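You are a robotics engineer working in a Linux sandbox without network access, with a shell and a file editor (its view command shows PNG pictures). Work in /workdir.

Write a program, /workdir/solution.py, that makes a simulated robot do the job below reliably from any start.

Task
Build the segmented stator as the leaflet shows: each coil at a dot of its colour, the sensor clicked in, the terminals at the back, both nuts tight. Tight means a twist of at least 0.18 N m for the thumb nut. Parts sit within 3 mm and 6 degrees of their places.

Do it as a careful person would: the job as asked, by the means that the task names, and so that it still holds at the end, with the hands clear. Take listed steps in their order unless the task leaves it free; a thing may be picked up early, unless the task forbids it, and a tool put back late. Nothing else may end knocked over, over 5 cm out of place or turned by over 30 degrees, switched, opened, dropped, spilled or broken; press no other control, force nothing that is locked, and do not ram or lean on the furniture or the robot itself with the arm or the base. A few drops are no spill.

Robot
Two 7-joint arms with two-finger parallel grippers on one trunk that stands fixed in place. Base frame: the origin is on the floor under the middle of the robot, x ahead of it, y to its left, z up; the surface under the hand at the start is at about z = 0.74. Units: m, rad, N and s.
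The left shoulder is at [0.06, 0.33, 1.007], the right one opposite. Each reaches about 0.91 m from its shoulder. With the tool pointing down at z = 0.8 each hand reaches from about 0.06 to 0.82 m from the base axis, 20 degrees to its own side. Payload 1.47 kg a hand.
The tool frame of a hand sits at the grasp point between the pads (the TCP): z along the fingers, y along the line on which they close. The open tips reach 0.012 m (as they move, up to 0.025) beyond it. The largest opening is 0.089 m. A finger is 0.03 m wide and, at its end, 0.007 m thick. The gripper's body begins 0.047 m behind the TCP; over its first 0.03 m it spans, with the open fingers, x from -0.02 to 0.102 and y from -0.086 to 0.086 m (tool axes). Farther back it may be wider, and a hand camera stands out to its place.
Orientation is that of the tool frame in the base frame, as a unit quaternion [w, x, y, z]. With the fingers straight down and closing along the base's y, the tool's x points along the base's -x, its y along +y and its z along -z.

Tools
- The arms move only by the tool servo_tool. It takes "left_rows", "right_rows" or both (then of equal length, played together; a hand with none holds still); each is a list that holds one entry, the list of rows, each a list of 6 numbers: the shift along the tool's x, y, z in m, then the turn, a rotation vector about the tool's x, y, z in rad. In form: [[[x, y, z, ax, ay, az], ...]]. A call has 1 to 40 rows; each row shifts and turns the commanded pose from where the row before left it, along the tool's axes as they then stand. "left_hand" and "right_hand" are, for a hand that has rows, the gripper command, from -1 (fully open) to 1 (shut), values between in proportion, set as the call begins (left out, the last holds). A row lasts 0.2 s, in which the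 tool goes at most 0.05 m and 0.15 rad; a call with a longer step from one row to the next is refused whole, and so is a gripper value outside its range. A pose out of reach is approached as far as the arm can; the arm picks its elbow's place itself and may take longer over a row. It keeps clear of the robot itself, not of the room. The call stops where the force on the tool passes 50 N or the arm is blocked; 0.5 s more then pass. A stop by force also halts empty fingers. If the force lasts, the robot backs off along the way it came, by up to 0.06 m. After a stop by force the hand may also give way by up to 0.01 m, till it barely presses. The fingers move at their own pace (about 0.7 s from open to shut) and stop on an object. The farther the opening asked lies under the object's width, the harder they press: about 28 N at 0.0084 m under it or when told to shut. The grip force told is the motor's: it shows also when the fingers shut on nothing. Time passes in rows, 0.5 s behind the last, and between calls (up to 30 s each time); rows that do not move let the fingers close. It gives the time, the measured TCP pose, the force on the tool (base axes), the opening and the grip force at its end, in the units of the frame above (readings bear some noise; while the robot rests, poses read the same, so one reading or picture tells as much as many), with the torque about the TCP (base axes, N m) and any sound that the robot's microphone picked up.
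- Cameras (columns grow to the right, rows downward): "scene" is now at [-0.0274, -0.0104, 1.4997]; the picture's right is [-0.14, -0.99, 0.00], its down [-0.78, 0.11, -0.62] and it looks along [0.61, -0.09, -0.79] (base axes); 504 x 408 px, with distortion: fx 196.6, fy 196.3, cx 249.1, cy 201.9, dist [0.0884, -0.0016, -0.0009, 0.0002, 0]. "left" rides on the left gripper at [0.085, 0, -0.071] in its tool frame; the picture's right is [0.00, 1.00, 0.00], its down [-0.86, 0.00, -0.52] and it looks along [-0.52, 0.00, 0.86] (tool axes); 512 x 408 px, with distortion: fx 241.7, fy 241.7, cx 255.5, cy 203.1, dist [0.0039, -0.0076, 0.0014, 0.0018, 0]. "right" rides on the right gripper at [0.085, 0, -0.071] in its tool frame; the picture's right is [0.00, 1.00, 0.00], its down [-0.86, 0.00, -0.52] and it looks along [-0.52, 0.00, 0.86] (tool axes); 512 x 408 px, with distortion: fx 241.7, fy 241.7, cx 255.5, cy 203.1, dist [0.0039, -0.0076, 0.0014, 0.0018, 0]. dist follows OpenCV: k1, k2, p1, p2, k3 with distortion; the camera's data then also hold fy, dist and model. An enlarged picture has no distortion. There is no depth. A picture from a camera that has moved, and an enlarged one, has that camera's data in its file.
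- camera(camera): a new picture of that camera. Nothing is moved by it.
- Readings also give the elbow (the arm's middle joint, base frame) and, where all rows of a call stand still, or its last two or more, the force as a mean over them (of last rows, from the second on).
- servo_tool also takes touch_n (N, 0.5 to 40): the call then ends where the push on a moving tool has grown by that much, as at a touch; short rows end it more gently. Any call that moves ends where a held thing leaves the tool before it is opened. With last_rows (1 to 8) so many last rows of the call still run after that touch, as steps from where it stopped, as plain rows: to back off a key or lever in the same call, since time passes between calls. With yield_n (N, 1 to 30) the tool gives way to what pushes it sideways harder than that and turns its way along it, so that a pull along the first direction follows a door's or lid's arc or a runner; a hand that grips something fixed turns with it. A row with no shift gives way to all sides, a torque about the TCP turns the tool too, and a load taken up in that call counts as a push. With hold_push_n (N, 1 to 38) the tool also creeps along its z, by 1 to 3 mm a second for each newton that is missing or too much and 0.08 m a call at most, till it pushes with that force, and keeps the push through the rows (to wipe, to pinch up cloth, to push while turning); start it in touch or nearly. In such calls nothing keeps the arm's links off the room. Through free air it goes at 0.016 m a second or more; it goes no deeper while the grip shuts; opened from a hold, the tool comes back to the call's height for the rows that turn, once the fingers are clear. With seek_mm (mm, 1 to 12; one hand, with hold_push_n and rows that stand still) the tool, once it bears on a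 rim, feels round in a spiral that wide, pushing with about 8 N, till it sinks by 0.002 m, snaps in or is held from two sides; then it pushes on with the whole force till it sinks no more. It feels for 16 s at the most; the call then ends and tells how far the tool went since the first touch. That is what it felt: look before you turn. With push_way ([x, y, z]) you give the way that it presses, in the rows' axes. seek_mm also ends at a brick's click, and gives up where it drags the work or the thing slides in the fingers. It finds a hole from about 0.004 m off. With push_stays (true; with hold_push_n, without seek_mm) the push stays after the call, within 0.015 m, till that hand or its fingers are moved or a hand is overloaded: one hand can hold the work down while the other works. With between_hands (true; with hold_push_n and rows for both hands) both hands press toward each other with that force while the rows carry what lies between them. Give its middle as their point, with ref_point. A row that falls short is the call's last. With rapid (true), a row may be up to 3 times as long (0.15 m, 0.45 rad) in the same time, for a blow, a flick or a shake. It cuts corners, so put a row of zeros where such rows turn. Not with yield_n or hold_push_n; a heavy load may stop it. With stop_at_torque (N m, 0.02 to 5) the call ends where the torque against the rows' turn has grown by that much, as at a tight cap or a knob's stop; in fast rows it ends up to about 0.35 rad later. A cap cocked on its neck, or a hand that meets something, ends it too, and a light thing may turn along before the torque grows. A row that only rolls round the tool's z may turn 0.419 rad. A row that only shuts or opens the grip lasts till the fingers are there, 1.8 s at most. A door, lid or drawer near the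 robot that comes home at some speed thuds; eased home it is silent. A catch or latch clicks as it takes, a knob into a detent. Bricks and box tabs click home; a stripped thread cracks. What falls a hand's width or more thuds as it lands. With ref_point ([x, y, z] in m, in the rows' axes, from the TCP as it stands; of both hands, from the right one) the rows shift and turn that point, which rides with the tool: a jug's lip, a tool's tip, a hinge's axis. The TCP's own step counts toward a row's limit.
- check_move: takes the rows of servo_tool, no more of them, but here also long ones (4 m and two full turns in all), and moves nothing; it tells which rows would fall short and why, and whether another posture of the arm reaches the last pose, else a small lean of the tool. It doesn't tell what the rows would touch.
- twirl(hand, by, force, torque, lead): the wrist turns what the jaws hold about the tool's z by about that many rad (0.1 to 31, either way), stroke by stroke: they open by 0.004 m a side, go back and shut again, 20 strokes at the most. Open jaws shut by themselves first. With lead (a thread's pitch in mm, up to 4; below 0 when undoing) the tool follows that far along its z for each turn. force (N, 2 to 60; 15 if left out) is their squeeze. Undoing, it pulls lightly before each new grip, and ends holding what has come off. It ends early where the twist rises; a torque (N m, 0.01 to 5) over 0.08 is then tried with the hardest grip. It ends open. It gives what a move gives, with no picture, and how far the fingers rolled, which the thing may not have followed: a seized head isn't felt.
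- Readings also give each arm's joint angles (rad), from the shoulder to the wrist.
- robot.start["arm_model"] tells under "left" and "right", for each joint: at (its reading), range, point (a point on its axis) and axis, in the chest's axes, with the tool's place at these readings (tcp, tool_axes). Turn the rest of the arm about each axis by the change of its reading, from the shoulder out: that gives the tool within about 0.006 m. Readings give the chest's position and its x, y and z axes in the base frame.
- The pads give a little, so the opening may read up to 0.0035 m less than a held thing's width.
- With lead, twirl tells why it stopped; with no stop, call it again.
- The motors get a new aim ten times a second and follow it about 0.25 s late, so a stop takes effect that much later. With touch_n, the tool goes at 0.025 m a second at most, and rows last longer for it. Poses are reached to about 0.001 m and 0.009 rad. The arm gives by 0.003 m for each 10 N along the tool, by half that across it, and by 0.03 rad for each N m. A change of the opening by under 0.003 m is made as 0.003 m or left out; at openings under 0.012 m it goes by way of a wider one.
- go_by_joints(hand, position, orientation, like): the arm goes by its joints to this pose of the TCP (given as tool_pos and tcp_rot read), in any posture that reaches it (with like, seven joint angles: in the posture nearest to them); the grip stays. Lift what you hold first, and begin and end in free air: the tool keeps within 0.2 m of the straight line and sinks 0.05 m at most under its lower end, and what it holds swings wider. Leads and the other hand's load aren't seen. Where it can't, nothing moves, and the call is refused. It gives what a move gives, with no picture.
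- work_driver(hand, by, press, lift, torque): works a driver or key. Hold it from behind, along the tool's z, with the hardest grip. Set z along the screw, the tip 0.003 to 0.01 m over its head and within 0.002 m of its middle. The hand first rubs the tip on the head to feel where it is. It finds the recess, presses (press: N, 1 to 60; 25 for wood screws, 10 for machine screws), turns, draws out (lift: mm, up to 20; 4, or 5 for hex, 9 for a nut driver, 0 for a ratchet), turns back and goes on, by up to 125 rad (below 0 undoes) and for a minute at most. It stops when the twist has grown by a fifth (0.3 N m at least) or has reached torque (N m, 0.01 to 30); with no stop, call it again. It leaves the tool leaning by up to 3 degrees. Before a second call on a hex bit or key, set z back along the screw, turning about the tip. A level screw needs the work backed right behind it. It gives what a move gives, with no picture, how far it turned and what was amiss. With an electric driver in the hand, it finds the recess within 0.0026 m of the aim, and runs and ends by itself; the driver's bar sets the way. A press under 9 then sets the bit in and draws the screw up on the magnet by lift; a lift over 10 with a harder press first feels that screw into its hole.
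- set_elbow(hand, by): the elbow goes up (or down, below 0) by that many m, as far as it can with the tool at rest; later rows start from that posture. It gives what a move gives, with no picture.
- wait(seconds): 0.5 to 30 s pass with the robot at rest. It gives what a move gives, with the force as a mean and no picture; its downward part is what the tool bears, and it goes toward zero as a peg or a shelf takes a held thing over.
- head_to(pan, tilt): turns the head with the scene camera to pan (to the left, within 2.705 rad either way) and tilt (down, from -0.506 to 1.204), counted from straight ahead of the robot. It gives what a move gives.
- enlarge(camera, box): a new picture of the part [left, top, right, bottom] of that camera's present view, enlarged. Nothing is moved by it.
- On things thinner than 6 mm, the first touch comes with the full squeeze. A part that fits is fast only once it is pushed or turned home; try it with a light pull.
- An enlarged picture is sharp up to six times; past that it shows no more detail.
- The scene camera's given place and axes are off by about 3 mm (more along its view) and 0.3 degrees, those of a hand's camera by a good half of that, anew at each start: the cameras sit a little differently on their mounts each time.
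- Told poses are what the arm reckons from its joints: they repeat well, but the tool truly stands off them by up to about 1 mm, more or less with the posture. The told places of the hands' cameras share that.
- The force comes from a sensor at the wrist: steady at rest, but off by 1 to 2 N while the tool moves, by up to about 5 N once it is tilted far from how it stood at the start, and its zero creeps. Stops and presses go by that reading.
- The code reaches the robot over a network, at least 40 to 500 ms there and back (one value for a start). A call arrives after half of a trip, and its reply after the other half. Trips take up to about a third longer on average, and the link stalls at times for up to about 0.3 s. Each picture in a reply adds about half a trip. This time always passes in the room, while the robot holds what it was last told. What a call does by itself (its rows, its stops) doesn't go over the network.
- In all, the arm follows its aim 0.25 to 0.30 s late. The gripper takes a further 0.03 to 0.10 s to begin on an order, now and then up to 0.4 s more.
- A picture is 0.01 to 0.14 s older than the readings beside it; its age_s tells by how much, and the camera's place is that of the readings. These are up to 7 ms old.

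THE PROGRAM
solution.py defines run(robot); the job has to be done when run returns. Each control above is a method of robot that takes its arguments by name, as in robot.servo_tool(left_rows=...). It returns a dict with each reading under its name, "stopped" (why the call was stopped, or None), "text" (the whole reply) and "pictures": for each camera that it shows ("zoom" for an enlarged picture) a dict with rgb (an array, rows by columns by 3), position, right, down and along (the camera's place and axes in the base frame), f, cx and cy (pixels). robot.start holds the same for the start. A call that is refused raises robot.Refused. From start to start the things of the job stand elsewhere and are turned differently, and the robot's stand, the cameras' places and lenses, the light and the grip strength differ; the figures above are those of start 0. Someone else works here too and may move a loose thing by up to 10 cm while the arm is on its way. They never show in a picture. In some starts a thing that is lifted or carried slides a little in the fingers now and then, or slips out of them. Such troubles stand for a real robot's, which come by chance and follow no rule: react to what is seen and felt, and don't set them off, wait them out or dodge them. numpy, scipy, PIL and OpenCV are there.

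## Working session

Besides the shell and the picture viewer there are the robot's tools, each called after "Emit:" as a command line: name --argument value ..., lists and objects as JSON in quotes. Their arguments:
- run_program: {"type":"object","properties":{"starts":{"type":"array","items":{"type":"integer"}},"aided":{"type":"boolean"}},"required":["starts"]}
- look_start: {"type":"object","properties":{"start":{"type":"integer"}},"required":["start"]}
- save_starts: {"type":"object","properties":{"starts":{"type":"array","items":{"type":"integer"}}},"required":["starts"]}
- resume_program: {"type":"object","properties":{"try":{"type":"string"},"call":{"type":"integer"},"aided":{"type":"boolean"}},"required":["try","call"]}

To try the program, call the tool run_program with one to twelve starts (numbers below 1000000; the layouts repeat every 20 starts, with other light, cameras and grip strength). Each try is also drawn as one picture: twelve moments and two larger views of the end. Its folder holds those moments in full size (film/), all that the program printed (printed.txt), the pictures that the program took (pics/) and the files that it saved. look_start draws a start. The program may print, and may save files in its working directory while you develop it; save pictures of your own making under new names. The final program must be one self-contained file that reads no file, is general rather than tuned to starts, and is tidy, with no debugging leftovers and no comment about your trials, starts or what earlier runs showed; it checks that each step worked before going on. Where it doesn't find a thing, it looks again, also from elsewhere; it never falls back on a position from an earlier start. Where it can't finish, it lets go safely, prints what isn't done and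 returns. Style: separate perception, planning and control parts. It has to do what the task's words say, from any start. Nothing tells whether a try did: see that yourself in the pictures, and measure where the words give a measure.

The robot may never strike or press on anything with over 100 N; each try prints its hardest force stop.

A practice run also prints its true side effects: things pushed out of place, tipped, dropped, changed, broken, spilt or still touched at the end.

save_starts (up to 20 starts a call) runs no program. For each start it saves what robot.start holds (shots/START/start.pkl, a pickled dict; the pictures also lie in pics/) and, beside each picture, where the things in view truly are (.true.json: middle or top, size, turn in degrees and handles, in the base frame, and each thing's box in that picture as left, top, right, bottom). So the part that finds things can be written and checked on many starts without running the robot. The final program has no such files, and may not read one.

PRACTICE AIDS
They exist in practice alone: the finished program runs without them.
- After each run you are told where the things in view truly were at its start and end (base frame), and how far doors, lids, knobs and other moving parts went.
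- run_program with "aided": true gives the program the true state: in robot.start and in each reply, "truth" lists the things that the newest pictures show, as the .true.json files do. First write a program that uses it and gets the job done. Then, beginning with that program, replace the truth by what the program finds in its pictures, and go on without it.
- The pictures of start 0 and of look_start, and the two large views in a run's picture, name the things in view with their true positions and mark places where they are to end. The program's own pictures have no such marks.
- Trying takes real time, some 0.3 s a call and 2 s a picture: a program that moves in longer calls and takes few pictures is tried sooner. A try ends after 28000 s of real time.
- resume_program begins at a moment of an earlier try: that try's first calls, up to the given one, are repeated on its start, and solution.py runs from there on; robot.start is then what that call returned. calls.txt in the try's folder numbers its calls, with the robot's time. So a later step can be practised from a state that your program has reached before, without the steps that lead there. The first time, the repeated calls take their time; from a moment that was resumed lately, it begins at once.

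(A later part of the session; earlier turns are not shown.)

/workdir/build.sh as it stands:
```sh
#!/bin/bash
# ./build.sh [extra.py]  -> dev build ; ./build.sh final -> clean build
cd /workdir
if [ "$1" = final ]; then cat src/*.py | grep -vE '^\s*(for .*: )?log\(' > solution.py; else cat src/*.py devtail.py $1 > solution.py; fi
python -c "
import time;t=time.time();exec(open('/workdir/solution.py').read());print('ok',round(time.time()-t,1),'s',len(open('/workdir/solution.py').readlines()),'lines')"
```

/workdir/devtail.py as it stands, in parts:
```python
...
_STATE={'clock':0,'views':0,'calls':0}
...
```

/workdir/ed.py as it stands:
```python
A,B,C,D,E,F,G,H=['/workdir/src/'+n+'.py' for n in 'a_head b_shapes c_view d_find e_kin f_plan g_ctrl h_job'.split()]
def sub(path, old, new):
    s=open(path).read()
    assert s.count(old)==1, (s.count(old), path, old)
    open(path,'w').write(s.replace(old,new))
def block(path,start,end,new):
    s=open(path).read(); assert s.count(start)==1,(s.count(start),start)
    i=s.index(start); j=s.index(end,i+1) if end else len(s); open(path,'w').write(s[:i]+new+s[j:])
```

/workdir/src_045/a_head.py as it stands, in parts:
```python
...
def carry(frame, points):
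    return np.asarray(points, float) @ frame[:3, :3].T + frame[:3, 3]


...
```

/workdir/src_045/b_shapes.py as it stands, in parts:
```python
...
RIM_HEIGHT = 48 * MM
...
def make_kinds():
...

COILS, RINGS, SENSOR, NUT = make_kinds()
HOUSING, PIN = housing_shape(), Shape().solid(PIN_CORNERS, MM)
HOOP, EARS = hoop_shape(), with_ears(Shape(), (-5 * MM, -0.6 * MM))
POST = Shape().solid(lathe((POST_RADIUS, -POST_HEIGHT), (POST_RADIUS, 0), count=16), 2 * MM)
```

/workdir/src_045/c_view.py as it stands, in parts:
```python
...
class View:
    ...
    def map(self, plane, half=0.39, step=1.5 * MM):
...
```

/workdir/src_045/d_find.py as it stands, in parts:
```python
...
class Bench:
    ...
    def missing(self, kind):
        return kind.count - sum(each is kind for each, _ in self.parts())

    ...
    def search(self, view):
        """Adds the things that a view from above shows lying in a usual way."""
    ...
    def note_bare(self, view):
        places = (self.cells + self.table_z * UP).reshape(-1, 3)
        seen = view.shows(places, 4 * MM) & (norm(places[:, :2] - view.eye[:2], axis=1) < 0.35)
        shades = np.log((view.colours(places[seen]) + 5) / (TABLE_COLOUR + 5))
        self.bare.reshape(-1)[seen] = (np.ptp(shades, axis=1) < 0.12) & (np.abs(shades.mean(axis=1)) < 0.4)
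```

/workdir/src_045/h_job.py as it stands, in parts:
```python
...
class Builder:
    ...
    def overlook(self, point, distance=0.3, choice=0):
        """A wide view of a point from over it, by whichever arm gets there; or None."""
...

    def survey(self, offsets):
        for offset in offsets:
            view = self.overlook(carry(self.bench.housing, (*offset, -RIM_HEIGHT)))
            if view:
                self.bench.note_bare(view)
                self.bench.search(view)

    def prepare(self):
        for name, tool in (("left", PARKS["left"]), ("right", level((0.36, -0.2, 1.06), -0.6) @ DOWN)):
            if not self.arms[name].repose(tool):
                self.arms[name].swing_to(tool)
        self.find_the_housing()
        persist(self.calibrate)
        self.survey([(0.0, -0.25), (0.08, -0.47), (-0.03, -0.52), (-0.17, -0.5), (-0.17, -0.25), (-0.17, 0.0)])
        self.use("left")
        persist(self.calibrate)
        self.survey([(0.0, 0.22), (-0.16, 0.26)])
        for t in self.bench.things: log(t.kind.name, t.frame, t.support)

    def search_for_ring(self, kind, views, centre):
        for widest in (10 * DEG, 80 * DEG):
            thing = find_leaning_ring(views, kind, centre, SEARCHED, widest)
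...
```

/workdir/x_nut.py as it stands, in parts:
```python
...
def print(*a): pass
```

```bash
cd /workdir; python - <<'E'
from ed import *
sub(H,'''    def survey(self, offsets):
        for offset in offsets:
            view = self.overlook(carry(self.bench.housing, (*offset, -RIM_HEIGHT)))
            if view:
                self.bench.note_bare(view)
                self.bench.search(view)
''','''    def survey(self, offsets, choice=0):
        for offset in offsets:
            view = self.overlook(carry(self.bench.housing, (*offset, -RIM_HEIGHT)), choice=choice)
            if view:
                self.bench.note_bare(view)
                self.bench.search(view)
''')
sub(H,'''    def prepare(self):
''','''    def prepare(self):
        """Finds the housing, then the parts round it, with more views as long as one is missing."""
''')
sub(H,'''        self.survey([(0.0, 0.22), (-0.16, 0.26)])
''','''        self.survey([(0.0, 0.22), (-0.16, 0.26)])
        for offset in ((0.08, 0.22), (-0.12, 0.36), (-0.2, 0.05), (-0.05, -0.28), (0.0, -0.52)):
            if any(map(self.bench.missing, PARTS)):
                self.survey([offset], choice=1)
''')
sub(B,'''COILS, RINGS, SENSOR, NUT = make_kinds()
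''','''COILS, RINGS, SENSOR, NUT = make_kinds()
PARTS = [*COILS.values(), *RINGS.values(), SENSOR, NUT]
''')
E
grep -n "PARTS" src/*.py | head; cat > x_prep.py <<'E'


def run(robot):
    b = Builder(robot)
    b.prepare()
    print(len(b.bench.things), [k.name for k in PARTS if b.bench.missing(k)], _STATE['views'], [(t.kind.name, round(float(t.support), 2)) for t in b.bench.things if t.support < 0.7])
E
./build.sh x_prep.py
```

```text
src/b_shapes.py:377:PARTS = [*COILS.values(), *RINGS.values(), SENSOR, NUT]
src/h_job.py:186:            if any(map(self.bench.missing, PARTS)):
ok 0.8 s 2563 lines
```

Emit:
run_program --starts '[644,650,630]' --aided true

```text
start 644: the program ran to its end; ended at 131 s after 81 calls; force stops 0; side effects: none; picture: runs/047_start644/film.png
truly, at the start (base frame, m): red coil segment middle [0.403, 0.376, 0.77], turned 5.0 degrees; red coil segment middle [0.407, 0.318, 0.77], turned 8.0 degrees; yellow coil segment middle [0.458, 0.381, 0.77], turned 2.0 degrees; yellow coil segment middle [0.463, 0.323, 0.77], turned 5.0 degrees; blue coil segment middle [0.514, 0.386, 0.77], turned -1.0 degrees; blue coil segment middle [0.519, 0.328, 0.77], turned 2.0 degrees; red coil segment middle [0.412, 0.261, 0.77], turned 11.0 degrees; red coil segment middle [0.417, 0.203, 0.77], turned 14.0 degrees; yellow coil segment middle [0.468, 0.265, 0.77], turned 8.0 degrees; yellow coil segment middle [0.473, 0.207, 0.77], turned 11.0 degrees; blue coil segment middle [0.524, 0.27, 0.77], turned 5.0 degrees; blue coil segment middle [0.529, 0.212, 0.77], turned 8.0 degrees; black bus ring middle [0.424, -0.233, 0.756], turned -88.0 degrees; red bus ring middle [0.402, -0.488, 0.763], turned 136.0 degrees; yellow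 bus ring middle [0.623, -0.145, 0.768], turned -131.0 degrees; blue bus ring middle [0.642, -0.35, 0.763], turned -95.0 degrees
truly, at the end (base frame, m): red coil segment middle [0.403, 0.376, 0.77], turned 5.0 degrees; red coil segment middle [0.407, 0.318, 0.77], turned 8.0 degrees; yellow coil segment middle [0.458, 0.381, 0.77], turned 2.0 degrees; yellow coil segment middle [0.463, 0.323, 0.77], turned 5.0 degrees; blue coil segment middle [0.514, 0.386, 0.77], turned -1.0 degrees; blue coil segment middle [0.519, 0.328, 0.77], turned 2.0 degrees; red coil segment middle [0.412, 0.261, 0.77], turned 11.0 degrees; red coil segment middle [0.417, 0.203, 0.77], turned 14.0 degrees; yellow coil segment middle [0.468, 0.265, 0.77], turned 8.0 degrees; yellow coil segment middle [0.473, 0.207, 0.77], turned 11.0 degrees; blue coil segment middle [0.524, 0.27, 0.77], turned 5.0 degrees; blue coil segment middle [0.529, 0.212, 0.77], turned 8.0 degrees; black bus ring middle [0.424, -0.233, 0.756], turned -88.0 degrees; red bus ring middle [0.402, -0.488, 0.763], turned 136.0 degrees; yellow bus ring middle [0.623, -0.145, 0.768], turned -131.0 degrees; blue bus ring middle [0.642, -0.35, 0.763], turned -95.0 degrees
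20 [] 23 [('yellow coil', 0.65), ('yellow coil', 0.65), ('yellow coil', 0.56), ('blue coil', 0.67)]

start 650: the program ran to its end; ended at 165 s after 78 calls; force stops 0; side effects: none; picture: runs/047_start650/film.png
truly, at the start (base frame, m): red coil segment middle [0.469, 0.217, 0.77], turned -6.0 degrees; red coil segment middle [0.463, 0.16, 0.77], turned -3.0 degrees; yellow coil segment middle [0.524, 0.211, 0.77], turned -9.0 degrees; yellow coil segment middle [0.518, 0.154, 0.77], turned -6.0 degrees; blue coil segment middle [0.58, 0.206, 0.77], turned -12.0 degrees; blue coil segment middle [0.574, 0.148, 0.77], turned -9.0 degrees; red coil segment middle [0.457, 0.102, 0.77], turned 0.0 degrees; red coil segment middle [0.451, 0.044, 0.77], turned 3.0 degrees; yellow coil segment middle [0.512, 0.096, 0.77], turned -3.0 degrees; yellow coil segment middle [0.506, 0.038, 0.77], turned 0.0 degrees; blue coil segment middle [0.568, 0.09, 0.77], turned -6.0 degrees; blue coil segment middle [0.562, 0.033, 0.77], turned -3.0 degrees; black bus ring middle [0.49, -0.413, 0.756], turned -79.0 degrees; red bus ring middle [0.517, -0.639, 0.767], turned 12.0 degrees; yellow bus ring middle [0.727, -0.337, 0.764], turned 134.0 degrees; blue bus ring middle [0.735, -0.592, 0.764], turned 50.0 degrees
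truly, at the end (base frame, m): red coil segment middle [0.469, 0.217, 0.77], turned -6.0 degrees; red coil segment middle [0.463, 0.16, 0.77], turned -3.0 degrees; yellow coil segment middle [0.524, 0.211, 0.77], turned -9.0 degrees; yellow coil segment middle [0.518, 0.154, 0.77], turned -6.0 degrees; blue coil segment middle [0.58, 0.206, 0.77], turned -12.0 degrees; blue coil segment middle [0.574, 0.148, 0.77], turned -9.0 degrees; red coil segment middle [0.457, 0.102, 0.77], turned 0.0 degrees; red coil segment middle [0.451, 0.044, 0.77], turned 3.0 degrees; yellow coil segment middle [0.512, 0.096, 0.77], turned -3.0 degrees; yellow coil segment middle [0.506, 0.038, 0.77], turned 0.0 degrees; blue coil segment middle [0.568, 0.09, 0.77], turned -6.0 degrees; blue coil segment middle [0.562, 0.033, 0.77], turned -3.0 degrees; black bus ring middle [0.49, -0.413, 0.756], turned -79.0 degrees; red bus ring middle [0.517, -0.639, 0.767], turned 12.0 degrees; yellow bus ring middle [0.727, -0.337, 0.764], turned 134.0 degrees; blue bus ring middle [0.735, -0.592, 0.764], turned 50.0 degrees
20 [] 24 []

start 630: the program ran to its end; ended at 117 s after 75 calls; force stops 0; side effects: none; picture: runs/047_start630/film.png
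truly, at the start (base frame, m): red coil segment middle [0.469, 0.217, 0.77], turned -6.0 degrees; red coil segment middle [0.463, 0.16, 0.77], turned -3.0 degrees; yellow coil segment middle [0.524, 0.211, 0.77], turned -9.0 degrees; yellow coil segment middle [0.518, 0.154, 0.77], turned -6.0 degrees; blue coil segment middle [0.58, 0.206, 0.77], turned -12.0 degrees; blue coil segment middle [0.574, 0.148, 0.77], turned -9.0 degrees; red coil segment middle [0.457, 0.102, 0.77], turned 0.0 degrees; red coil segment middle [0.451, 0.044, 0.77], turned 3.0 degrees; yellow coil segment middle [0.512, 0.096, 0.77], turned -3.0 degrees; yellow coil segment middle [0.506, 0.038, 0.77], turned 0.0 degrees; blue coil segment middle [0.568, 0.09, 0.77], turned -6.0 degrees; blue coil segment middle [0.562, 0.033, 0.77], turned -3.0 degrees; black bus ring middle [0.49, -0.413, 0.756], turned -79.0 degrees; red bus ring middle [0.517, -0.639, 0.767], turned 12.0 degrees; yellow bus ring middle [0.727, -0.337, 0.764], turned 134.0 degrees; blue bus ring middle [0.735, -0.592, 0.764], turned 50.0 degrees
truly, at the end (base frame, m): red coil segment middle [0.469, 0.217, 0.77], turned -6.0 degrees; red coil segment middle [0.463, 0.16, 0.77], turned -3.0 degrees; yellow coil segment middle [0.524, 0.211, 0.77], turned -9.0 degrees; yellow coil segment middle [0.518, 0.154, 0.77], turned -6.0 degrees; blue coil segment middle [0.58, 0.206, 0.77], turned -12.0 degrees; blue coil segment middle [0.574, 0.148, 0.77], turned -9.0 degrees; red coil segment middle [0.457, 0.102, 0.77], turned 0.0 degrees; red coil segment middle [0.451, 0.044, 0.77], turned 3.0 degrees; yellow coil segment middle [0.512, 0.096, 0.77], turned -3.0 degrees; yellow coil segment middle [0.506, 0.038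, 0.77], turned 0.0 degrees; blue coil segment middle [0.568, 0.09, 0.77], turned -6.0 degrees; blue coil segment middle [0.562, 0.033, 0.77], turned -3.0 degrees; black bus ring middle [0.49, -0.413, 0.756], turned -79.0 degrees; red bus ring middle [0.517, -0.639, 0.767], turned 12.0 degrees; yellow bus ring middle [0.727, -0.337, 0.764], turned 134.0 degrees; blue bus ring middle [0.735, -0.592, 0.764], turned 50.0 degrees
20 [] 23 [('blue coil', 0.68)]
```

```bash
cd /workdir; cp -r src src_047; ./build.sh final; grep -n "log(\|open(\|pickle\|truth\|sleep" solution.py; python -m pyflakes solution.py 2>&1 | head; awk 'length>150' solution.py | wc -l; sed -n 1,48p solution.py; grep -n "^\s*#" solution.py | grep -v "=====" | cut -c1-170
```

```text
ok 0.7 s 2480 lines
779:    logs = np.log(plan.rgb + 0.15 * np.median(view.rgb) + 1)
804:    logs = np.log(colours + 5)
913:            score += abs(facing) * np.log((view.colours(rim).mean() + 5) / (view.colours(mouth).mean() + 5))
1114:        grey = np.log(plan.rgb.min(axis=2) + 10)
1116:        dark = np.log(plan.rgb.max(axis=2) + 10)
1238:        shades = np.log((view.colours(places[seen]) + 5) / (TABLE_COLOUR + 5))
python3.13: No module named pyflakes
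0
"""Builds the segmented stator of the leaflet with two arms.

The file has five parts: shapes of the things, perception, planning, control
and the steps of the job. Lengths are in m, angles in rad, forces in N. A pose
is a 4 x 4 matrix in the base frame, and `a_in_b` is the pose of a in b's frame.
"""
import itertools
from dataclasses import dataclass, replace
from functools import cached_property, lru_cache, partial

import cv2
import numpy as np
from scipy import ndimage
from scipy.optimize import least_squares
from scipy.spatial import ConvexHull, KDTree
from scipy.spatial.transform import Rotation

MM = 0.001
DEG = np.pi / 180
X, Y, UP = np.eye(3)
norm = np.linalg.norm
inv = np.linalg.inv


class Trouble(Exception):
    """A step did not work; the text says what was seen or felt."""


def pose(place=(0, 0, 0), turn=(0, 0, 0)):
    """Pose from a place and a rotation vector or matrix."""
    matrix = np.eye(4)
    turn = np.asarray(turn, float)
    matrix[:3, :3] = turn if turn.ndim == 2 else cv2.Rodrigues(turn)[0]
    matrix[:3, 3] = place
    return matrix


def shift(x=0.0, y=0.0, z=0.0):
    return pose((x, y, z))


def spin(x=0.0, y=0.0, z=0.0):
    return pose(turn=(x, y, z))


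def level(place, yaw=0.0):
    return pose(place, (0, 0, yaw))

115:# Shapes of the things and of the hand
200:# The housing's frame is in the middle of its rim, x toward the back.
209:# A coil's frame is in its middle, x toward its wide back.
212:# A ring's frame is in the middle of its top, with the ears on y.
219:# The frames of the nut and the sensor are in the middle of what is gripped, z up.
495:# Perception: pictures, and the poses of things in them
498:# Weights of red, green and blue that make each paint stand out from the bench.
501:# Each paint's hue and how far that strays, in degrees, and its least saturation.
1243:# Planning: reach, room for the hand, grasps and places to put things down
1341:# Heights over the bench: over everything on it, over the loose parts alone, and over the small round ones alone.
1345:# How high over the bench the hands pass a ring, and from how far they come straight at each other.
1702:# Control: the link to the robot, and the moves and the camera of one arm
1706:# How far the arm is sent past a touch for each newton of push.
1708:# How far off the wrist's force may read when the hand is level.
1871:# The job
1875:# How many moves one part may take, and how far round a place a search looks.
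1877:# The twist that the nuts get, in N m, and their height when they nearly bear.
1879:# Where a thing is tried at its seat, in units of the seat's play; it is sighted anew before each group.
1903:    # ----- getting about
1982:    # ----- getting to know the bench
2103:    # ----- taking a thing and putting it down
2348:    # ----- the leaflet's steps
```

Emit:
run_program --starts '[652,653,654,655,656,657,658,659,660,661]'

```text
start 652: the program ran to its end; ended at 1325 s after 540 calls; force stops 0; side effects: none; picture: runs/048_start652/film.png
truly, at the start (base frame, m): red coil segment middle [0.354, 0.166, 0.77], turned 0.0 degrees; red coil segment middle [0.354, 0.108, 0.77], turned 3.0 degrees; yellow coil segment middle [0.41, 0.166, 0.77], turned -3.0 degrees; yellow coil segment middle [0.41, 0.108, 0.77], turned 0.0 degrees; blue coil segment middle [0.466, 0.166, 0.77], turned -6.0 degrees; blue coil segment middle [0.466, 0.108, 0.77], turned -3.0 degrees; red coil segment middle [0.353, 0.05, 0.77], turned 6.0 degrees; red coil segment middle [0.353, -0.008, 0.77], turned 9.0 degrees; yellow coil segment middle [0.409, 0.05, 0.77], turned 3.0 degrees; yellow coil segment middle [0.409, -0.008, 0.77], turned 6.0 degrees; blue coil segment middle [0.465, 0.05, 0.77], turned 0.0 degrees; blue coil segment middle [0.465, -0.008, 0.77], turned 3.0 degrees; black bus ring middle [0.414, -0.42, 0.756], turned -102.0 degrees; red bus ring middle [0.335, -0.653, 0.764], turned -73.0 degrees; yellow bus ring middle [0.632, -0.417, 0.764], turned 175.0 degrees; blue bus ring middle [0.572, -0.63, 0.768], turned -148.0 degrees
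truly, at the end (base frame, m): red coil segment middle [0.574, -0.238, 0.778], turned -45.0 degrees; red coil segment middle [0.556, -0.249, 0.778], turned -75.0 degrees; yellow coil segment middle [0.584, -0.221, 0.778], turned -16.0 degrees; yellow coil segment middle [0.506, -0.22, 0.778], turned -165.0 degrees; blue coil segment middle [0.535, -0.249, 0.778], turned -105.0 degrees; blue coil segment middle [0.517, -0.238, 0.778], turned -136.0 degrees; red coil segment middle [0.517, -0.182, 0.778], turned 135.0 degrees; red coil segment middle [0.535, -0.172, 0.778], turned 105.0 degrees; yellow coil segment middle [0.506, -0.199, 0.778], turned 165.0 degrees; yellow coil segment middle [0.584, -0.2, 0.778], turned 14.0 degrees; blue coil segment middle [0.556, -0.172, 0.778], turned 75.0 degrees; blue coil segment middle [0.573, -0.181, 0.778], turned 45.0 degrees; black bus ring middle [0.545, -0.209, 0.806], turned -90.0 degrees; red bus ring middle [0.549, -0.21, 0.823], turned -90.0 degrees; yellow bus ring middle [0.555, -0.21, 0.828], turned -90.0 degrees; blue bus ring middle [0.55, -0.21, 0.833], turned -90.0 degrees
The stator is built.

start 653: the program ran to its end; ended at 1450 s after 631 calls; force stops 0; side effects: none; picture: runs/048_start653/film.png
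truly, at the start (base frame, m): red coil segment middle [0.317, 0.231, 0.77], turned -10.0 degrees; red coil segment middle [0.307, 0.174, 0.77], turned -7.0 degrees; yellow coil segment middle [0.372, 0.222, 0.77], turned -13.0 degrees; yellow coil segment middle [0.363, 0.165, 0.77], turned -10.0 degrees; blue coil segment middle [0.427, 0.213, 0.77], turned -16.0 degrees; blue coil segment middle [0.418, 0.155, 0.77], turned -13.0 degrees; red coil segment middle [0.298, 0.117, 0.77], turned -4.0 degrees; red coil segment middle [0.288, 0.06, 0.77], turned -1.0 degrees; yellow coil segment middle [0.353, 0.107, 0.77], turned -7.0 degrees; yellow coil segment middle [0.343, 0.05, 0.77], turned -4.0 degrees; blue coil segment middle [0.408, 0.098, 0.77], turned -10.0 degrees; blue coil segment middle [0.399, 0.041, 0.77], turned -7.0 degrees; black bus ring middle [0.329, -0.321, 0.756], turned -88.0 degrees; red bus ring middle [0.296, -0.52, 0.766], turned 151.0 degrees; yellow bus ring middle [0.576, -0.329, 0.765], turned 9.0 degrees; blue bus ring middle [0.565, -0.576, 0.763], turned 124.0 degrees
truly, at the end (base frame, m): red coil segment middle [0.523, -0.138, 0.778], turned -45.0 degrees; red coil segment middle [0.506, -0.149, 0.778], turned -75.0 degrees; yellow coil segment middle [0.534, -0.12, 0.778], turned -15.0 degrees; yellow coil segment middle [0.456, -0.121, 0.778], turned -164.0 degrees; blue coil segment middle [0.485, -0.149, 0.778], turned -105.0 degrees; blue coil segment middle [0.466, -0.138, 0.778], turned -135.0 degrees; red coil segment middle [0.466, -0.082, 0.778], turned 136.0 degrees; red coil segment middle [0.484, -0.072, 0.778], turned 106.0 degrees; yellow coil segment middle [0.456, -0.1, 0.778], turned 165.0 degrees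; yellow coil segment middle [0.534, -0.1, 0.778], turned 15.0 degrees; blue coil segment middle [0.505, -0.072, 0.778], turned 75.0 degrees; blue coil segment middle [0.523, -0.082, 0.778], turned 46.0 degrees; black bus ring middle [0.495, -0.111, 0.806], turned -90.0 degrees; red bus ring middle [0.501, -0.11, 0.823], turned -90.0 degrees; yellow bus ring middle [0.504, -0.109, 0.828], turned -90.0 degrees; blue bus ring middle [0.501, -0.11, 0.833], turned -90.0 degrees
Trying again: the red coil has left the fingers.
Trying again: the yellow coil has left the fingers.
Trying again: the thumb nut has left the fingers.
The stator is built.

start 654: the program ran to its end; ended at 1624 s after 706 calls; force stops 0; side effects: none; picture: runs/048_start654/film.png
truly, at the start (base frame, m): red coil segment middle [0.296, 0.152, 0.77], turned 5.0 degrees; red coil segment middle [0.301, 0.094, 0.77], turned 8.0 degrees; yellow coil segment middle [0.352, 0.156, 0.77], turned 2.0 degrees; yellow coil segment middle [0.357, 0.098, 0.77], turned 5.0 degrees; blue coil segment middle [0.408, 0.161, 0.77], turned -1.0 degrees; blue coil segment middle [0.413, 0.103, 0.77], turned 2.0 degrees; red coil segment middle [0.306, 0.036, 0.77], turned 11.0 degrees; red coil segment middle [0.311, -0.022, 0.77], turned 14.0 degrees; yellow coil segment middle [0.362, 0.041, 0.77], turned 8.0 degrees; yellow coil segment middle [0.366, -0.017, 0.77], turned 11.0 degrees; blue coil segment middle [0.417, 0.045, 0.77], turned 5.0 degrees; blue coil segment middle [0.422, -0.013, 0.77], turned 8.0 degrees; black bus ring middle [0.368, -0.444, 0.756], turned -92.0 degrees; red bus ring middle [0.332, -0.681, 0.765], turned -79.0 degrees; yellow bus ring middle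 [0.573, -0.382, 0.763], turned 37.0 degrees; blue bus ring middle [0.518, -0.669, 0.768], turned -109.0 degrees
truly, at the end (base frame, m): red coil segment middle [0.524, -0.238, 0.778], turned -45.0 degrees; red coil segment middle [0.506, -0.249, 0.778], turned -76.0 degrees; yellow coil segment middle [0.534, -0.22, 0.778], turned -15.0 degrees; yellow coil segment middle [0.456, -0.22, 0.778], turned -165.0 degrees; blue coil segment middle [0.484, -0.249, 0.778], turned -106.0 degrees; blue coil segment middle [0.467, -0.238, 0.778], turned -135.0 degrees; red coil segment middle [0.467, -0.182, 0.778], turned 135.0 degrees; red coil segment middle [0.485, -0.171, 0.778], turned 105.0 degrees; yellow coil segment middle [0.457, -0.199, 0.778], turned 165.0 degrees; yellow coil segment middle [0.534, -0.2, 0.778], turned 15.0 degrees; blue coil segment middle [0.506, -0.171, 0.778], turned 75.0 degrees; blue coil segment middle [0.524, -0.181, 0.778], turned 45.0 degrees; black bus ring middle [0.496, -0.209, 0.806], turned -90.0 degrees; red bus ring middle [0.5, -0.209, 0.823], turned -90.0 degrees; yellow bus ring middle [0.504, -0.209, 0.828], turned -90.0 degrees; blue bus ring middle [0.5, -0.209, 0.833], turned -90.0 degrees
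Trying again: the red coil has left the fingers.
Trying again: the right hand did not get to [ 0.257 -0.196  0.847].
Trying again: the right hand was stopped: out of reach.
Trying again: the sensor has left the fingers.
Trying again: the thumb nut can't be put in place as it is held.
The stator is built.

start 655: the program ran to its end; ended at 1415 s after 580 calls; force stops 0; side effects: none; picture: runs/048_start655/film.png
truly, at the start (base frame, m): red coil segment middle [0.317, 0.224, 0.77], turned -6.0 degrees; red coil segment middle [0.311, 0.167, 0.77], turned -3.0 degrees; yellow coil segment middle [0.372, 0.219, 0.77], turned -9.0 degrees; yellow coil segment middle [0.367, 0.161, 0.77], turned -6.0 degrees; blue coil segment middle [0.428, 0.213, 0.77], turned -12.0 degrees; blue coil segment middle [0.422, 0.155, 0.77], turned -9.0 degrees; red coil segment middle [0.305, 0.109, 0.77], turned 0.0 degrees; red coil segment middle [0.299, 0.051, 0.77], turned 3.0 degrees; yellow coil segment middle [0.361, 0.103, 0.77], turned -3.0 degrees; yellow coil segment middle [0.355, 0.046, 0.77], turned 0.0 degrees; blue coil segment middle [0.416, 0.098, 0.77], turned -6.0 degrees; blue coil segment middle [0.411, 0.04, 0.77], turned -3.0 degrees; black bus ring middle [0.338, -0.32, 0.756], turned -93.0 degrees; red bus ring middle [0.297, -0.545, 0.764], turned -72.0 degrees; yellow bus ring middle [0.608, -0.288, 0.762], turned -88.0 degrees; blue bus ring middle [0.495, -0.554, 0.767], turned 78.0 degrees
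truly, at the end (base frame, m): red coil segment middle [0.524, -0.138, 0.778], turned -45.0 degrees; red coil segment middle [0.505, -0.149, 0.778], turned -75.0 degrees; yellow coil segment middle [0.534, -0.12, 0.778], turned -15.0 degrees; yellow coil segment middle [0.457, -0.12, 0.778], turned -164.0 degrees; blue coil segment middle [0.485, -0.149, 0.778], turned -105.0 degrees; blue coil segment middle [0.467, -0.138, 0.778], turned -135.0 degrees; red coil segment middle [0.467, -0.081, 0.778], turned 135.0 degrees; red coil segment middle [0.484, -0.072, 0.778], turned 106.0 degrees; yellow coil segment middle [0.456, -0.1, 0.778], turned 165.0 degrees; yellow coil segment middle [0.534, -0.1, 0.778], turned 14.0 degrees; blue coil segment middle [0.506, -0.072, 0.778], turned 75.0 degrees; blue coil segment middle [0.523, -0.082, 0.778], turned 45.0 degrees; black bus ring middle [0.495, -0.111, 0.806], turned -90.0 degrees; red bus ring middle [0.501, -0.11, 0.823], turned -90.0 degrees; yellow bus ring middle [0.504, -0.11, 0.828], turned -90.0 degrees; blue bus ring middle [0.501, -0.11, 0.833], turned -90.0 degrees
Trying again: the thumb nut stops 8 mm short of its place.
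The stator is built.

start 656: the program ran to its end; ended at 1310 s after 594 calls; force stops 0; side effects: none; picture: runs/048_start656/film.png
truly, at the start (base frame, m): red coil segment middle [0.414, 0.333, 0.77], turned -9.0 degrees; red coil segment middle [0.405, 0.276, 0.77], turned -6.0 degrees; yellow coil segment middle [0.469, 0.325, 0.77], turned -12.0 degrees; yellow coil segment middle [0.461, 0.267, 0.77], turned -9.0 degrees; blue coil segment middle [0.525, 0.316, 0.77], turned -15.0 degrees; blue coil segment middle [0.516, 0.259, 0.77], turned -12.0 degrees; red coil segment middle [0.396, 0.219, 0.77], turned -3.0 degrees; red coil segment middle [0.388, 0.161, 0.77], turned 0.0 degrees; yellow coil segment middle [0.452, 0.21, 0.77], turned -6.0 degrees; yellow coil segment middle [0.443, 0.153, 0.77], turned -3.0 degrees; blue coil segment middle [0.507, 0.202, 0.77], turned -9.0 degrees; blue coil segment middle [0.498, 0.144, 0.77], turned -6.0 degrees; black bus ring middle [0.506, -0.307, 0.756], turned -80.0 degrees; red bus ring middle [0.535, -0.564, 0.763], turned 152.0 degrees; yellow bus ring middle [0.687, -0.306, 0.768], turned 106.0 degrees; blue bus ring middle [0.723, -0.528, 0.763], turned 2.0 degrees
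truly, at the end (base frame, m): red coil segment middle [0.624, -0.089, 0.778], turned -45.0 degrees; red coil segment middle [0.606, -0.099, 0.778], turned -75.0 degrees; yellow coil segment middle [0.634, -0.07, 0.778], turned -14.0 degrees; yellow coil segment middle [0.557, -0.07, 0.778], turned -166.0 degrees; blue coil segment middle [0.585, -0.099, 0.778], turned -104.0 degrees; blue coil segment middle [0.567, -0.088, 0.778], turned -135.0 degrees; red coil segment middle [0.567, -0.032, 0.778], turned 135.0 degrees; red coil segment middle [0.585, -0.021, 0.778], turned 105.0 degrees; yellow coil segment middle [0.557, -0.049, 0.778], turned 165.0 degrees; yellow coil segment middle [0.634, -0.05, 0.778], turned 15.0 degrees; blue coil segment middle [0.605, -0.021, 0.778], turned 75.0 degrees; blue coil segment middle [0.624, -0.032, 0.778], turned 45.0 degrees; black bus ring middle [0.595, -0.059, 0.806], turned -90.0 degrees; red bus ring middle [0.6, -0.059, 0.823], turned -90.0 degrees; yellow bus ring middle [0.604, -0.059, 0.828], turned -90.0 degrees; blue bus ring middle [0.6, -0.06, 0.833], turned -90.0 degrees
Trying again: the red coil has left the fingers.
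Trying again: the red ring has left the fingers.
The stator is built.

start 657: the program ran to its end; ended at 1175 s after 519 calls; force stops 0; side effects: none; picture: runs/048_start657/film.png
truly, at the start (base frame, m): red coil segment middle [0.421, 0.313, 0.77], turned -5.0 degrees; red coil segment middle [0.417, 0.255, 0.77], turned -2.0 degrees; yellow coil segment middle [0.477, 0.309, 0.77], turned -8.0 degrees; yellow coil segment middle [0.473, 0.251, 0.77], turned -5.0 degrees; blue coil segment middle [0.533, 0.304, 0.77], turned -11.0 degrees; blue coil segment middle [0.528, 0.246, 0.77], turned -8.0 degrees; red coil segment middle [0.412, 0.197, 0.77], turned 1.0 degrees; red coil segment middle [0.407, 0.14, 0.77], turned 4.0 degrees; yellow coil segment middle [0.468, 0.193, 0.77], turned -2.0 degrees; yellow coil segment middle [0.463, 0.135, 0.77], turned 1.0 degrees; blue coil segment middle [0.524, 0.188, 0.77], turned -5.0 degrees; blue coil segment middle [0.519, 0.131, 0.77], turned -2.0 degrees; black bus ring middle [0.435, -0.302, 0.756], turned -88.0 degrees; red bus ring middle [0.422, -0.506, 0.768], turned -164.0 degrees; yellow bus ring middle [0.624, -0.246, 0.766], turned -16.0 degrees; blue bus ring middle [0.673, -0.547, 0.763], turned 29.0 degrees
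truly, at the end (base frame, m): red coil segment middle [0.623, -0.089, 0.778], turned -45.0 degrees; red coil segment middle [0.606, -0.099, 0.778], turned -75.0 degrees; yellow coil segment middle [0.634, -0.07, 0.778], turned -14.0 degrees; yellow coil segment middle [0.556, -0.07, 0.778], turned -166.0 degrees; blue coil segment middle [0.585, -0.099, 0.778], turned -105.0 degrees; blue coil segment middle [0.566, -0.088, 0.778], turned -137.0 degrees; red coil segment middle [0.567, -0.032, 0.778], turned 135.0 degrees; red coil segment middle [0.585, -0.022, 0.778], turned 106.0 degrees; yellow coil segment middle [0.557, -0.049, 0.778], turned 166.0 degrees; yellow coil segment middle [0.634, -0.05, 0.778], turned 15.0 degrees; blue coil segment middle [0.606, -0.022, 0.778], turned 74.0 degrees; blue coil segment middle [0.623, -0.032, 0.778], turned 44.0 degrees; black bus ring middle [0.594, -0.06, 0.806], turned 90.0 degrees; red bus ring middle [0.599, -0.06, 0.823], turned -90.0 degrees; yellow bus ring middle [0.604, -0.061, 0.828], turned -90.0 degrees; blue bus ring middle [0.599, -0.061, 0.833], turned -90.0 degrees
The stator is built.

start 658: the program ran to its end; ended at 1200 s after 525 calls; force stops 0; side effects: none; picture: runs/048_start658/film.png
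truly, at the start (base frame, m): red coil segment middle [0.321, 0.195, 0.77], turned 2.0 degrees; red coil segment middle [0.323, 0.137, 0.77], turned 5.0 degrees; yellow coil segment middle [0.377, 0.197, 0.77], turned -1.0 degrees; yellow coil segment middle [0.379, 0.139, 0.77], turned 2.0 degrees; blue coil segment middle [0.433, 0.198, 0.77], turned -4.0 degrees; blue coil segment middle [0.435, 0.141, 0.77], turned -1.0 degrees; red coil segment middle [0.324, 0.079, 0.77], turned 8.0 degrees; red coil segment middle [0.326, 0.021, 0.77], turned 11.0 degrees; yellow coil segment middle [0.38, 0.081, 0.77], turned 5.0 degrees; yellow coil segment middle [0.382, 0.023, 0.77], turned 8.0 degrees; blue coil segment middle [0.436, 0.083, 0.77], turned 2.0 degrees; blue coil segment middle [0.438, 0.025, 0.77], turned 5.0 degrees; black bus ring middle [0.338, -0.369, 0.756], turned -91.0 degrees; red bus ring middle [0.375, -0.621, 0.763], turned -149.0 degrees; yellow bus ring middle [0.516, -0.312, 0.768], turned -98.0 degrees; blue bus ring middle [0.598, -0.555, 0.764], turned 15.0 degrees
truly, at the end (base frame, m): red coil segment middle [0.523, -0.188, 0.778], turned -45.0 degrees; red coil segment middle [0.506, -0.199, 0.778], turned -74.0 degrees; yellow coil segment middle [0.534, -0.17, 0.778], turned -15.0 degrees; yellow coil segment middle [0.456, -0.17, 0.778], turned -164.0 degrees; blue coil segment middle [0.485, -0.198, 0.778], turned -105.0 degrees; blue coil segment middle [0.467, -0.188, 0.778], turned -135.0 degrees; red coil segment middle [0.467, -0.131, 0.778], turned 134.0 degrees; red coil segment middle [0.484, -0.121, 0.778], turned 105.0 degrees; yellow coil segment middle [0.456, -0.15, 0.778], turned 165.0 degrees; yellow coil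 segment middle [0.534, -0.15, 0.778], turned 15.0 degrees; blue coil segment middle [0.505, -0.121, 0.778], turned 75.0 degrees; blue coil segment middle [0.523, -0.132, 0.778], turned 45.0 degrees; black bus ring middle [0.494, -0.16, 0.806], turned -90.0 degrees; red bus ring middle [0.499, -0.16, 0.823], turned -90.0 degrees; yellow bus ring middle [0.504, -0.16, 0.828], turned -90.0 degrees; blue bus ring middle [0.499, -0.16, 0.833], turned -90.0 degrees
The stator is built.

start 659: the program ran to its end; ended at 1201 s after 532 calls; force stops 0; side effects: none; picture: runs/048_start659/film.png
truly, at the start (base frame, m): red coil segment middle [0.425, 0.287, 0.77], turned -1.0 degrees; red coil segment middle [0.424, 0.229, 0.77], turned 2.0 degrees; yellow coil segment middle [0.481, 0.286, 0.77], turned -4.0 degrees; yellow coil segment middle [0.48, 0.228, 0.77], turned -1.0 degrees; blue coil segment middle [0.537, 0.285, 0.77], turned -7.0 degrees; blue coil segment middle [0.536, 0.227, 0.77], turned -4.0 degrees; red coil segment middle [0.423, 0.171, 0.77], turned 5.0 degrees; red coil segment middle [0.422, 0.113, 0.77], turned 8.0 degrees; yellow coil segment middle [0.479, 0.17, 0.77], turned 2.0 degrees; yellow coil segment middle [0.477, 0.112, 0.77], turned 5.0 degrees; blue coil segment middle [0.535, 0.169, 0.77], turned -1.0 degrees; blue coil segment middle [0.533, 0.111, 0.77], turned 2.0 degrees; black bus ring middle [0.488, -0.244, 0.756], turned -94.0 degrees; red bus ring middle [0.432, -0.463, 0.763], turned -21.0 degrees; yellow bus ring middle [0.689, -0.239, 0.768], turned 74.0 degrees; blue bus ring middle [0.666, -0.499, 0.765], turned -91.0 degrees
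truly, at the end (base frame, m): red coil segment middle [0.623, -0.088, 0.778], turned -44.0 degrees; red coil segment middle [0.606, -0.099, 0.778], turned -75.0 degrees; yellow coil segment middle [0.634, -0.07, 0.778], turned -15.0 degrees; yellow coil segment middle [0.556, -0.071, 0.778], turned -166.0 degrees; blue coil segment middle [0.584, -0.099, 0.778], turned -105.0 degrees; blue coil segment middle [0.567, -0.089, 0.778], turned -135.0 degrees; red coil segment middle [0.567, -0.032, 0.778], turned 134.0 degrees; red coil segment middle [0.585, -0.021, 0.778], turned 103.0 degrees; yellow coil segment middle [0.556, -0.05, 0.778], turned 165.0 degrees; yellow coil segment middle [0.634, -0.05, 0.778], turned 15.0 degrees; blue coil segment middle [0.606, -0.021, 0.778], turned 75.0 degrees; blue coil segment middle [0.624, -0.032, 0.778], turned 45.0 degrees; black bus ring middle [0.596, -0.06, 0.806], turned -90.0 degrees; red bus ring middle [0.6, -0.061, 0.823], turned -90.0 degrees; yellow bus ring middle [0.604, -0.059, 0.828], turned -90.0 degrees; blue bus ring middle [0.601, -0.06, 0.833], turned -90.0 degrees
The stator is built.

start 660: the program ran to its end; ended at 1535 s after 591 calls; force stops 0; side effects: none; picture: runs/048_start660/film.png
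truly, at the start (base frame, m): red coil segment middle [0.438, 0.334, 0.77], turned 0.0 degrees; red coil segment middle [0.437, 0.276, 0.77], turned 3.0 degrees; yellow coil segment middle [0.494, 0.333, 0.77], turned -3.0 degrees; yellow coil segment middle [0.493, 0.275, 0.77], turned 0.0 degrees; blue coil segment middle [0.55, 0.333, 0.77], turned -6.0 degrees; blue coil segment middle [0.549, 0.275, 0.77], turned -3.0 degrees; red coil segment middle [0.437, 0.218, 0.77], turned 6.0 degrees; red coil segment middle [0.437, 0.16, 0.77], turned 9.0 degrees; yellow coil segment middle [0.493, 0.217, 0.77], turned 3.0 degrees; yellow coil segment middle [0.493, 0.159, 0.77], turned 6.0 degrees; blue coil segment middle [0.549, 0.217, 0.77], turned 0.0 degrees; blue coil segment middle [0.549, 0.159, 0.77], turned 3.0 degrees; black bus ring middle [0.514, -0.223, 0.756], turned -85.0 degrees; red bus ring middle [0.494, -0.413, 0.768], turned -129.0 degrees; yellow bus ring middle [0.682, -0.207, 0.768], turned -85.0 degrees; blue bus ring middle [0.726, -0.485, 0.762], turned 95.0 degrees
truly, at the end (base frame, m): red coil segment middle [0.674, -0.038, 0.778], turned -46.0 degrees; red coil segment middle [0.655, -0.049, 0.778], turned -75.0 degrees; yellow coil segment middle [0.684, -0.02, 0.778], turned -14.0 degrees; yellow coil segment middle [0.607, -0.02, 0.778], turned -165.0 degrees; blue coil segment middle [0.634, -0.049, 0.778], turned -105.0 degrees; blue coil segment middle [0.617, -0.039, 0.778], turned -135.0 degrees; red coil segment middle [0.617, 0.018, 0.778], turned 136.0 degrees; red coil segment middle [0.634, 0.028, 0.778], turned 105.0 degrees; yellow coil segment middle [0.607, 0.001, 0.778], turned 165.0 degrees; yellow coil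 segment middle [0.683, 0.0, 0.778], turned 15.0 degrees; blue coil segment middle [0.655, 0.028, 0.778], turned 75.0 degrees; blue coil segment middle [0.674, 0.018, 0.778], turned 44.0 degrees; black bus ring middle [0.646, -0.01, 0.806], turned -90.0 degrees; red bus ring middle [0.649, -0.01, 0.823], turned -90.0 degrees; yellow bus ring middle [0.654, -0.01, 0.828], turned -90.0 degrees; blue bus ring middle [0.65, -0.01, 0.833], turned -90.0 degrees
The stator is built.

start 661: the program ran to its end; ended at 1471 s after 664 calls; force stops 0; side effects: none; picture: runs/048_start661/film.png
truly, at the start (base frame, m): red coil segment middle [0.274, 0.238, 0.77], turned -7.0 degrees; red coil segment middle [0.267, 0.18, 0.77], turned -4.0 degrees; yellow coil segment middle [0.329, 0.231, 0.77], turned -10.0 degrees; yellow coil segment middle [0.322, 0.174, 0.77], turned -7.0 degrees; blue coil segment middle [0.385, 0.224, 0.77], turned -13.0 degrees; blue coil segment middle [0.378, 0.167, 0.77], turned -10.0 degrees; red coil segment middle [0.259, 0.123, 0.77], turned -1.0 degrees; red coil segment middle [0.252, 0.065, 0.77], turned 2.0 degrees; yellow coil segment middle [0.315, 0.116, 0.77], turned -4.0 degrees; yellow coil segment middle [0.308, 0.058, 0.77], turned -1.0 degrees; blue coil segment middle [0.371, 0.109, 0.77], turned -7.0 degrees; blue coil segment middle [0.364, 0.052, 0.77], turned -4.0 degrees; black bus ring middle [0.276, -0.376, 0.756], turned -83.0 degrees; red bus ring middle [0.347, -0.549, 0.768], turned 48.0 degrees; yellow bus ring middle [0.509, -0.217, 0.764], turned -105.0 degrees; blue bus ring middle [0.551, -0.55, 0.763], turned -148.0 degrees
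truly, at the end (base frame, m): red coil segment middle [0.474, -0.138, 0.778], turned -45.0 degrees; red coil segment middle [0.455, -0.148, 0.778], turned -75.0 degrees; yellow coil segment middle [0.484, -0.12, 0.778], turned -15.0 degrees; yellow coil segment middle [0.407, -0.12, 0.778], turned -165.0 degrees; blue coil segment middle [0.435, -0.149, 0.778], turned -105.0 degrees; blue coil segment middle [0.417, -0.138, 0.778], turned -135.0 degrees; red coil segment middle [0.434, -0.071, 0.778], turned 106.0 degrees; yellow coil segment middle [0.406, -0.1, 0.778], turned 165.0 degrees; yellow coil segment middle [0.484, -0.1, 0.778], turned 15.0 degrees; blue coil segment middle [0.456, -0.071, 0.778], turned 76.0 degrees; blue coil segment middle [0.474, -0.081, 0.778], turned 45.0 degrees; black bus ring middle [0.445, -0.11, 0.806], turned 90.0 degrees; red bus ring middle [0.45, -0.111, 0.823], turned -90.0 degrees; yellow bus ring middle [0.453, -0.11, 0.828], turned -90.0 degrees; blue bus ring middle [0.45, -0.11, 0.833], turned -90.0 degrees; clamp ring middle [0.445, -0.111, 0.827], turned 90.0 degrees
Trying again: the red ring has left the fingers.
Trying again: the grey ring has left the fingers.
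Trying again: the thumb nut has left the fingers.
Trying again: the fingers closed to 0 mm at the thumb nut.
Trying again: the thumb nut is no longer where it was seen.
The stator is built.
```

```bash
cd /workdir && ls && cat lastv.py && python lastv.py 048 2 && ls runs | tail -12
```

```text
base0.py
build.sh
cal1.py
data
dev.py
devtail.py
dimfit.py
e1.py
e2.py
ed.py
explore2.py
explore3.py
explore4.py
hs.sh
kin_test.py
lastv.py
meas.py
mont.py
my
off.py
pics
reach0.py
runs
shots
sm.py
solution.py
src
src_021
src_022
src_026
src_029
src_030
src_036
src_038
src_039
src_043
src_044
src_045
src_047
src_old
start0
t1.py
t10.py
t11.py
t12.py
t13.py
t14.py
t15.py
t16.py
t17.py
t18.py
t19.py
t2.py
t20.py
t21.py
t22.py
t23.py
t24.py
t25.py
t26.py
t27.py
t28.py
t29.py
t3.py
t30.py
t31.py
t32.py
t33.py
t34.py
t35.py
t36.py
t37.py
t38.py
t39.py
t4.py
t40.py
t41.py
t42.py
t43.py
t44.py
t45.py
t46.py
t47.py
t5.py
t6.py
t7.py
t8.py
t9.py
vv.py
x1.py
x2.py
x_drop.py
x_flip.py
x_flip2.py
x_flip3.py
x_lay.py
x_many.py
x_now.py
x_nut.py
x_prep.py
x_probe.py
import sys,glob
from PIL import Image, ImageDraw
ds=sorted(glob.glob('/workdir/runs/%s*'%sys.argv[1])); k=int(sys.argv[2]) if len(sys.argv)>2 else 1
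W,H=320,256; im=Image.new('RGB',(W*5,H*((len(ds)*k+4)//5)))
i=0
for d in ds:
    fs=sorted(glob.glob(d+'/pics/*zoom*.png'),key=lambda f:int(f.split('/')[-1].split('_')[0]))
    for f in fs[-k:]:
        p=Image.open(f).resize((W,H)); ImageDraw.Draw(p).text((3,3),d[-3:],fill=(255,0,255)); im.paste(p,(i%5*W,i//5*H)); i+=1
im.save('/workdir/my/a.png')
047_start644
047_start650
048_start652
048_start653
048_start654
048_start655
048_start656
048_start657
048_start658
048_start659
048_start660
048_start661
```

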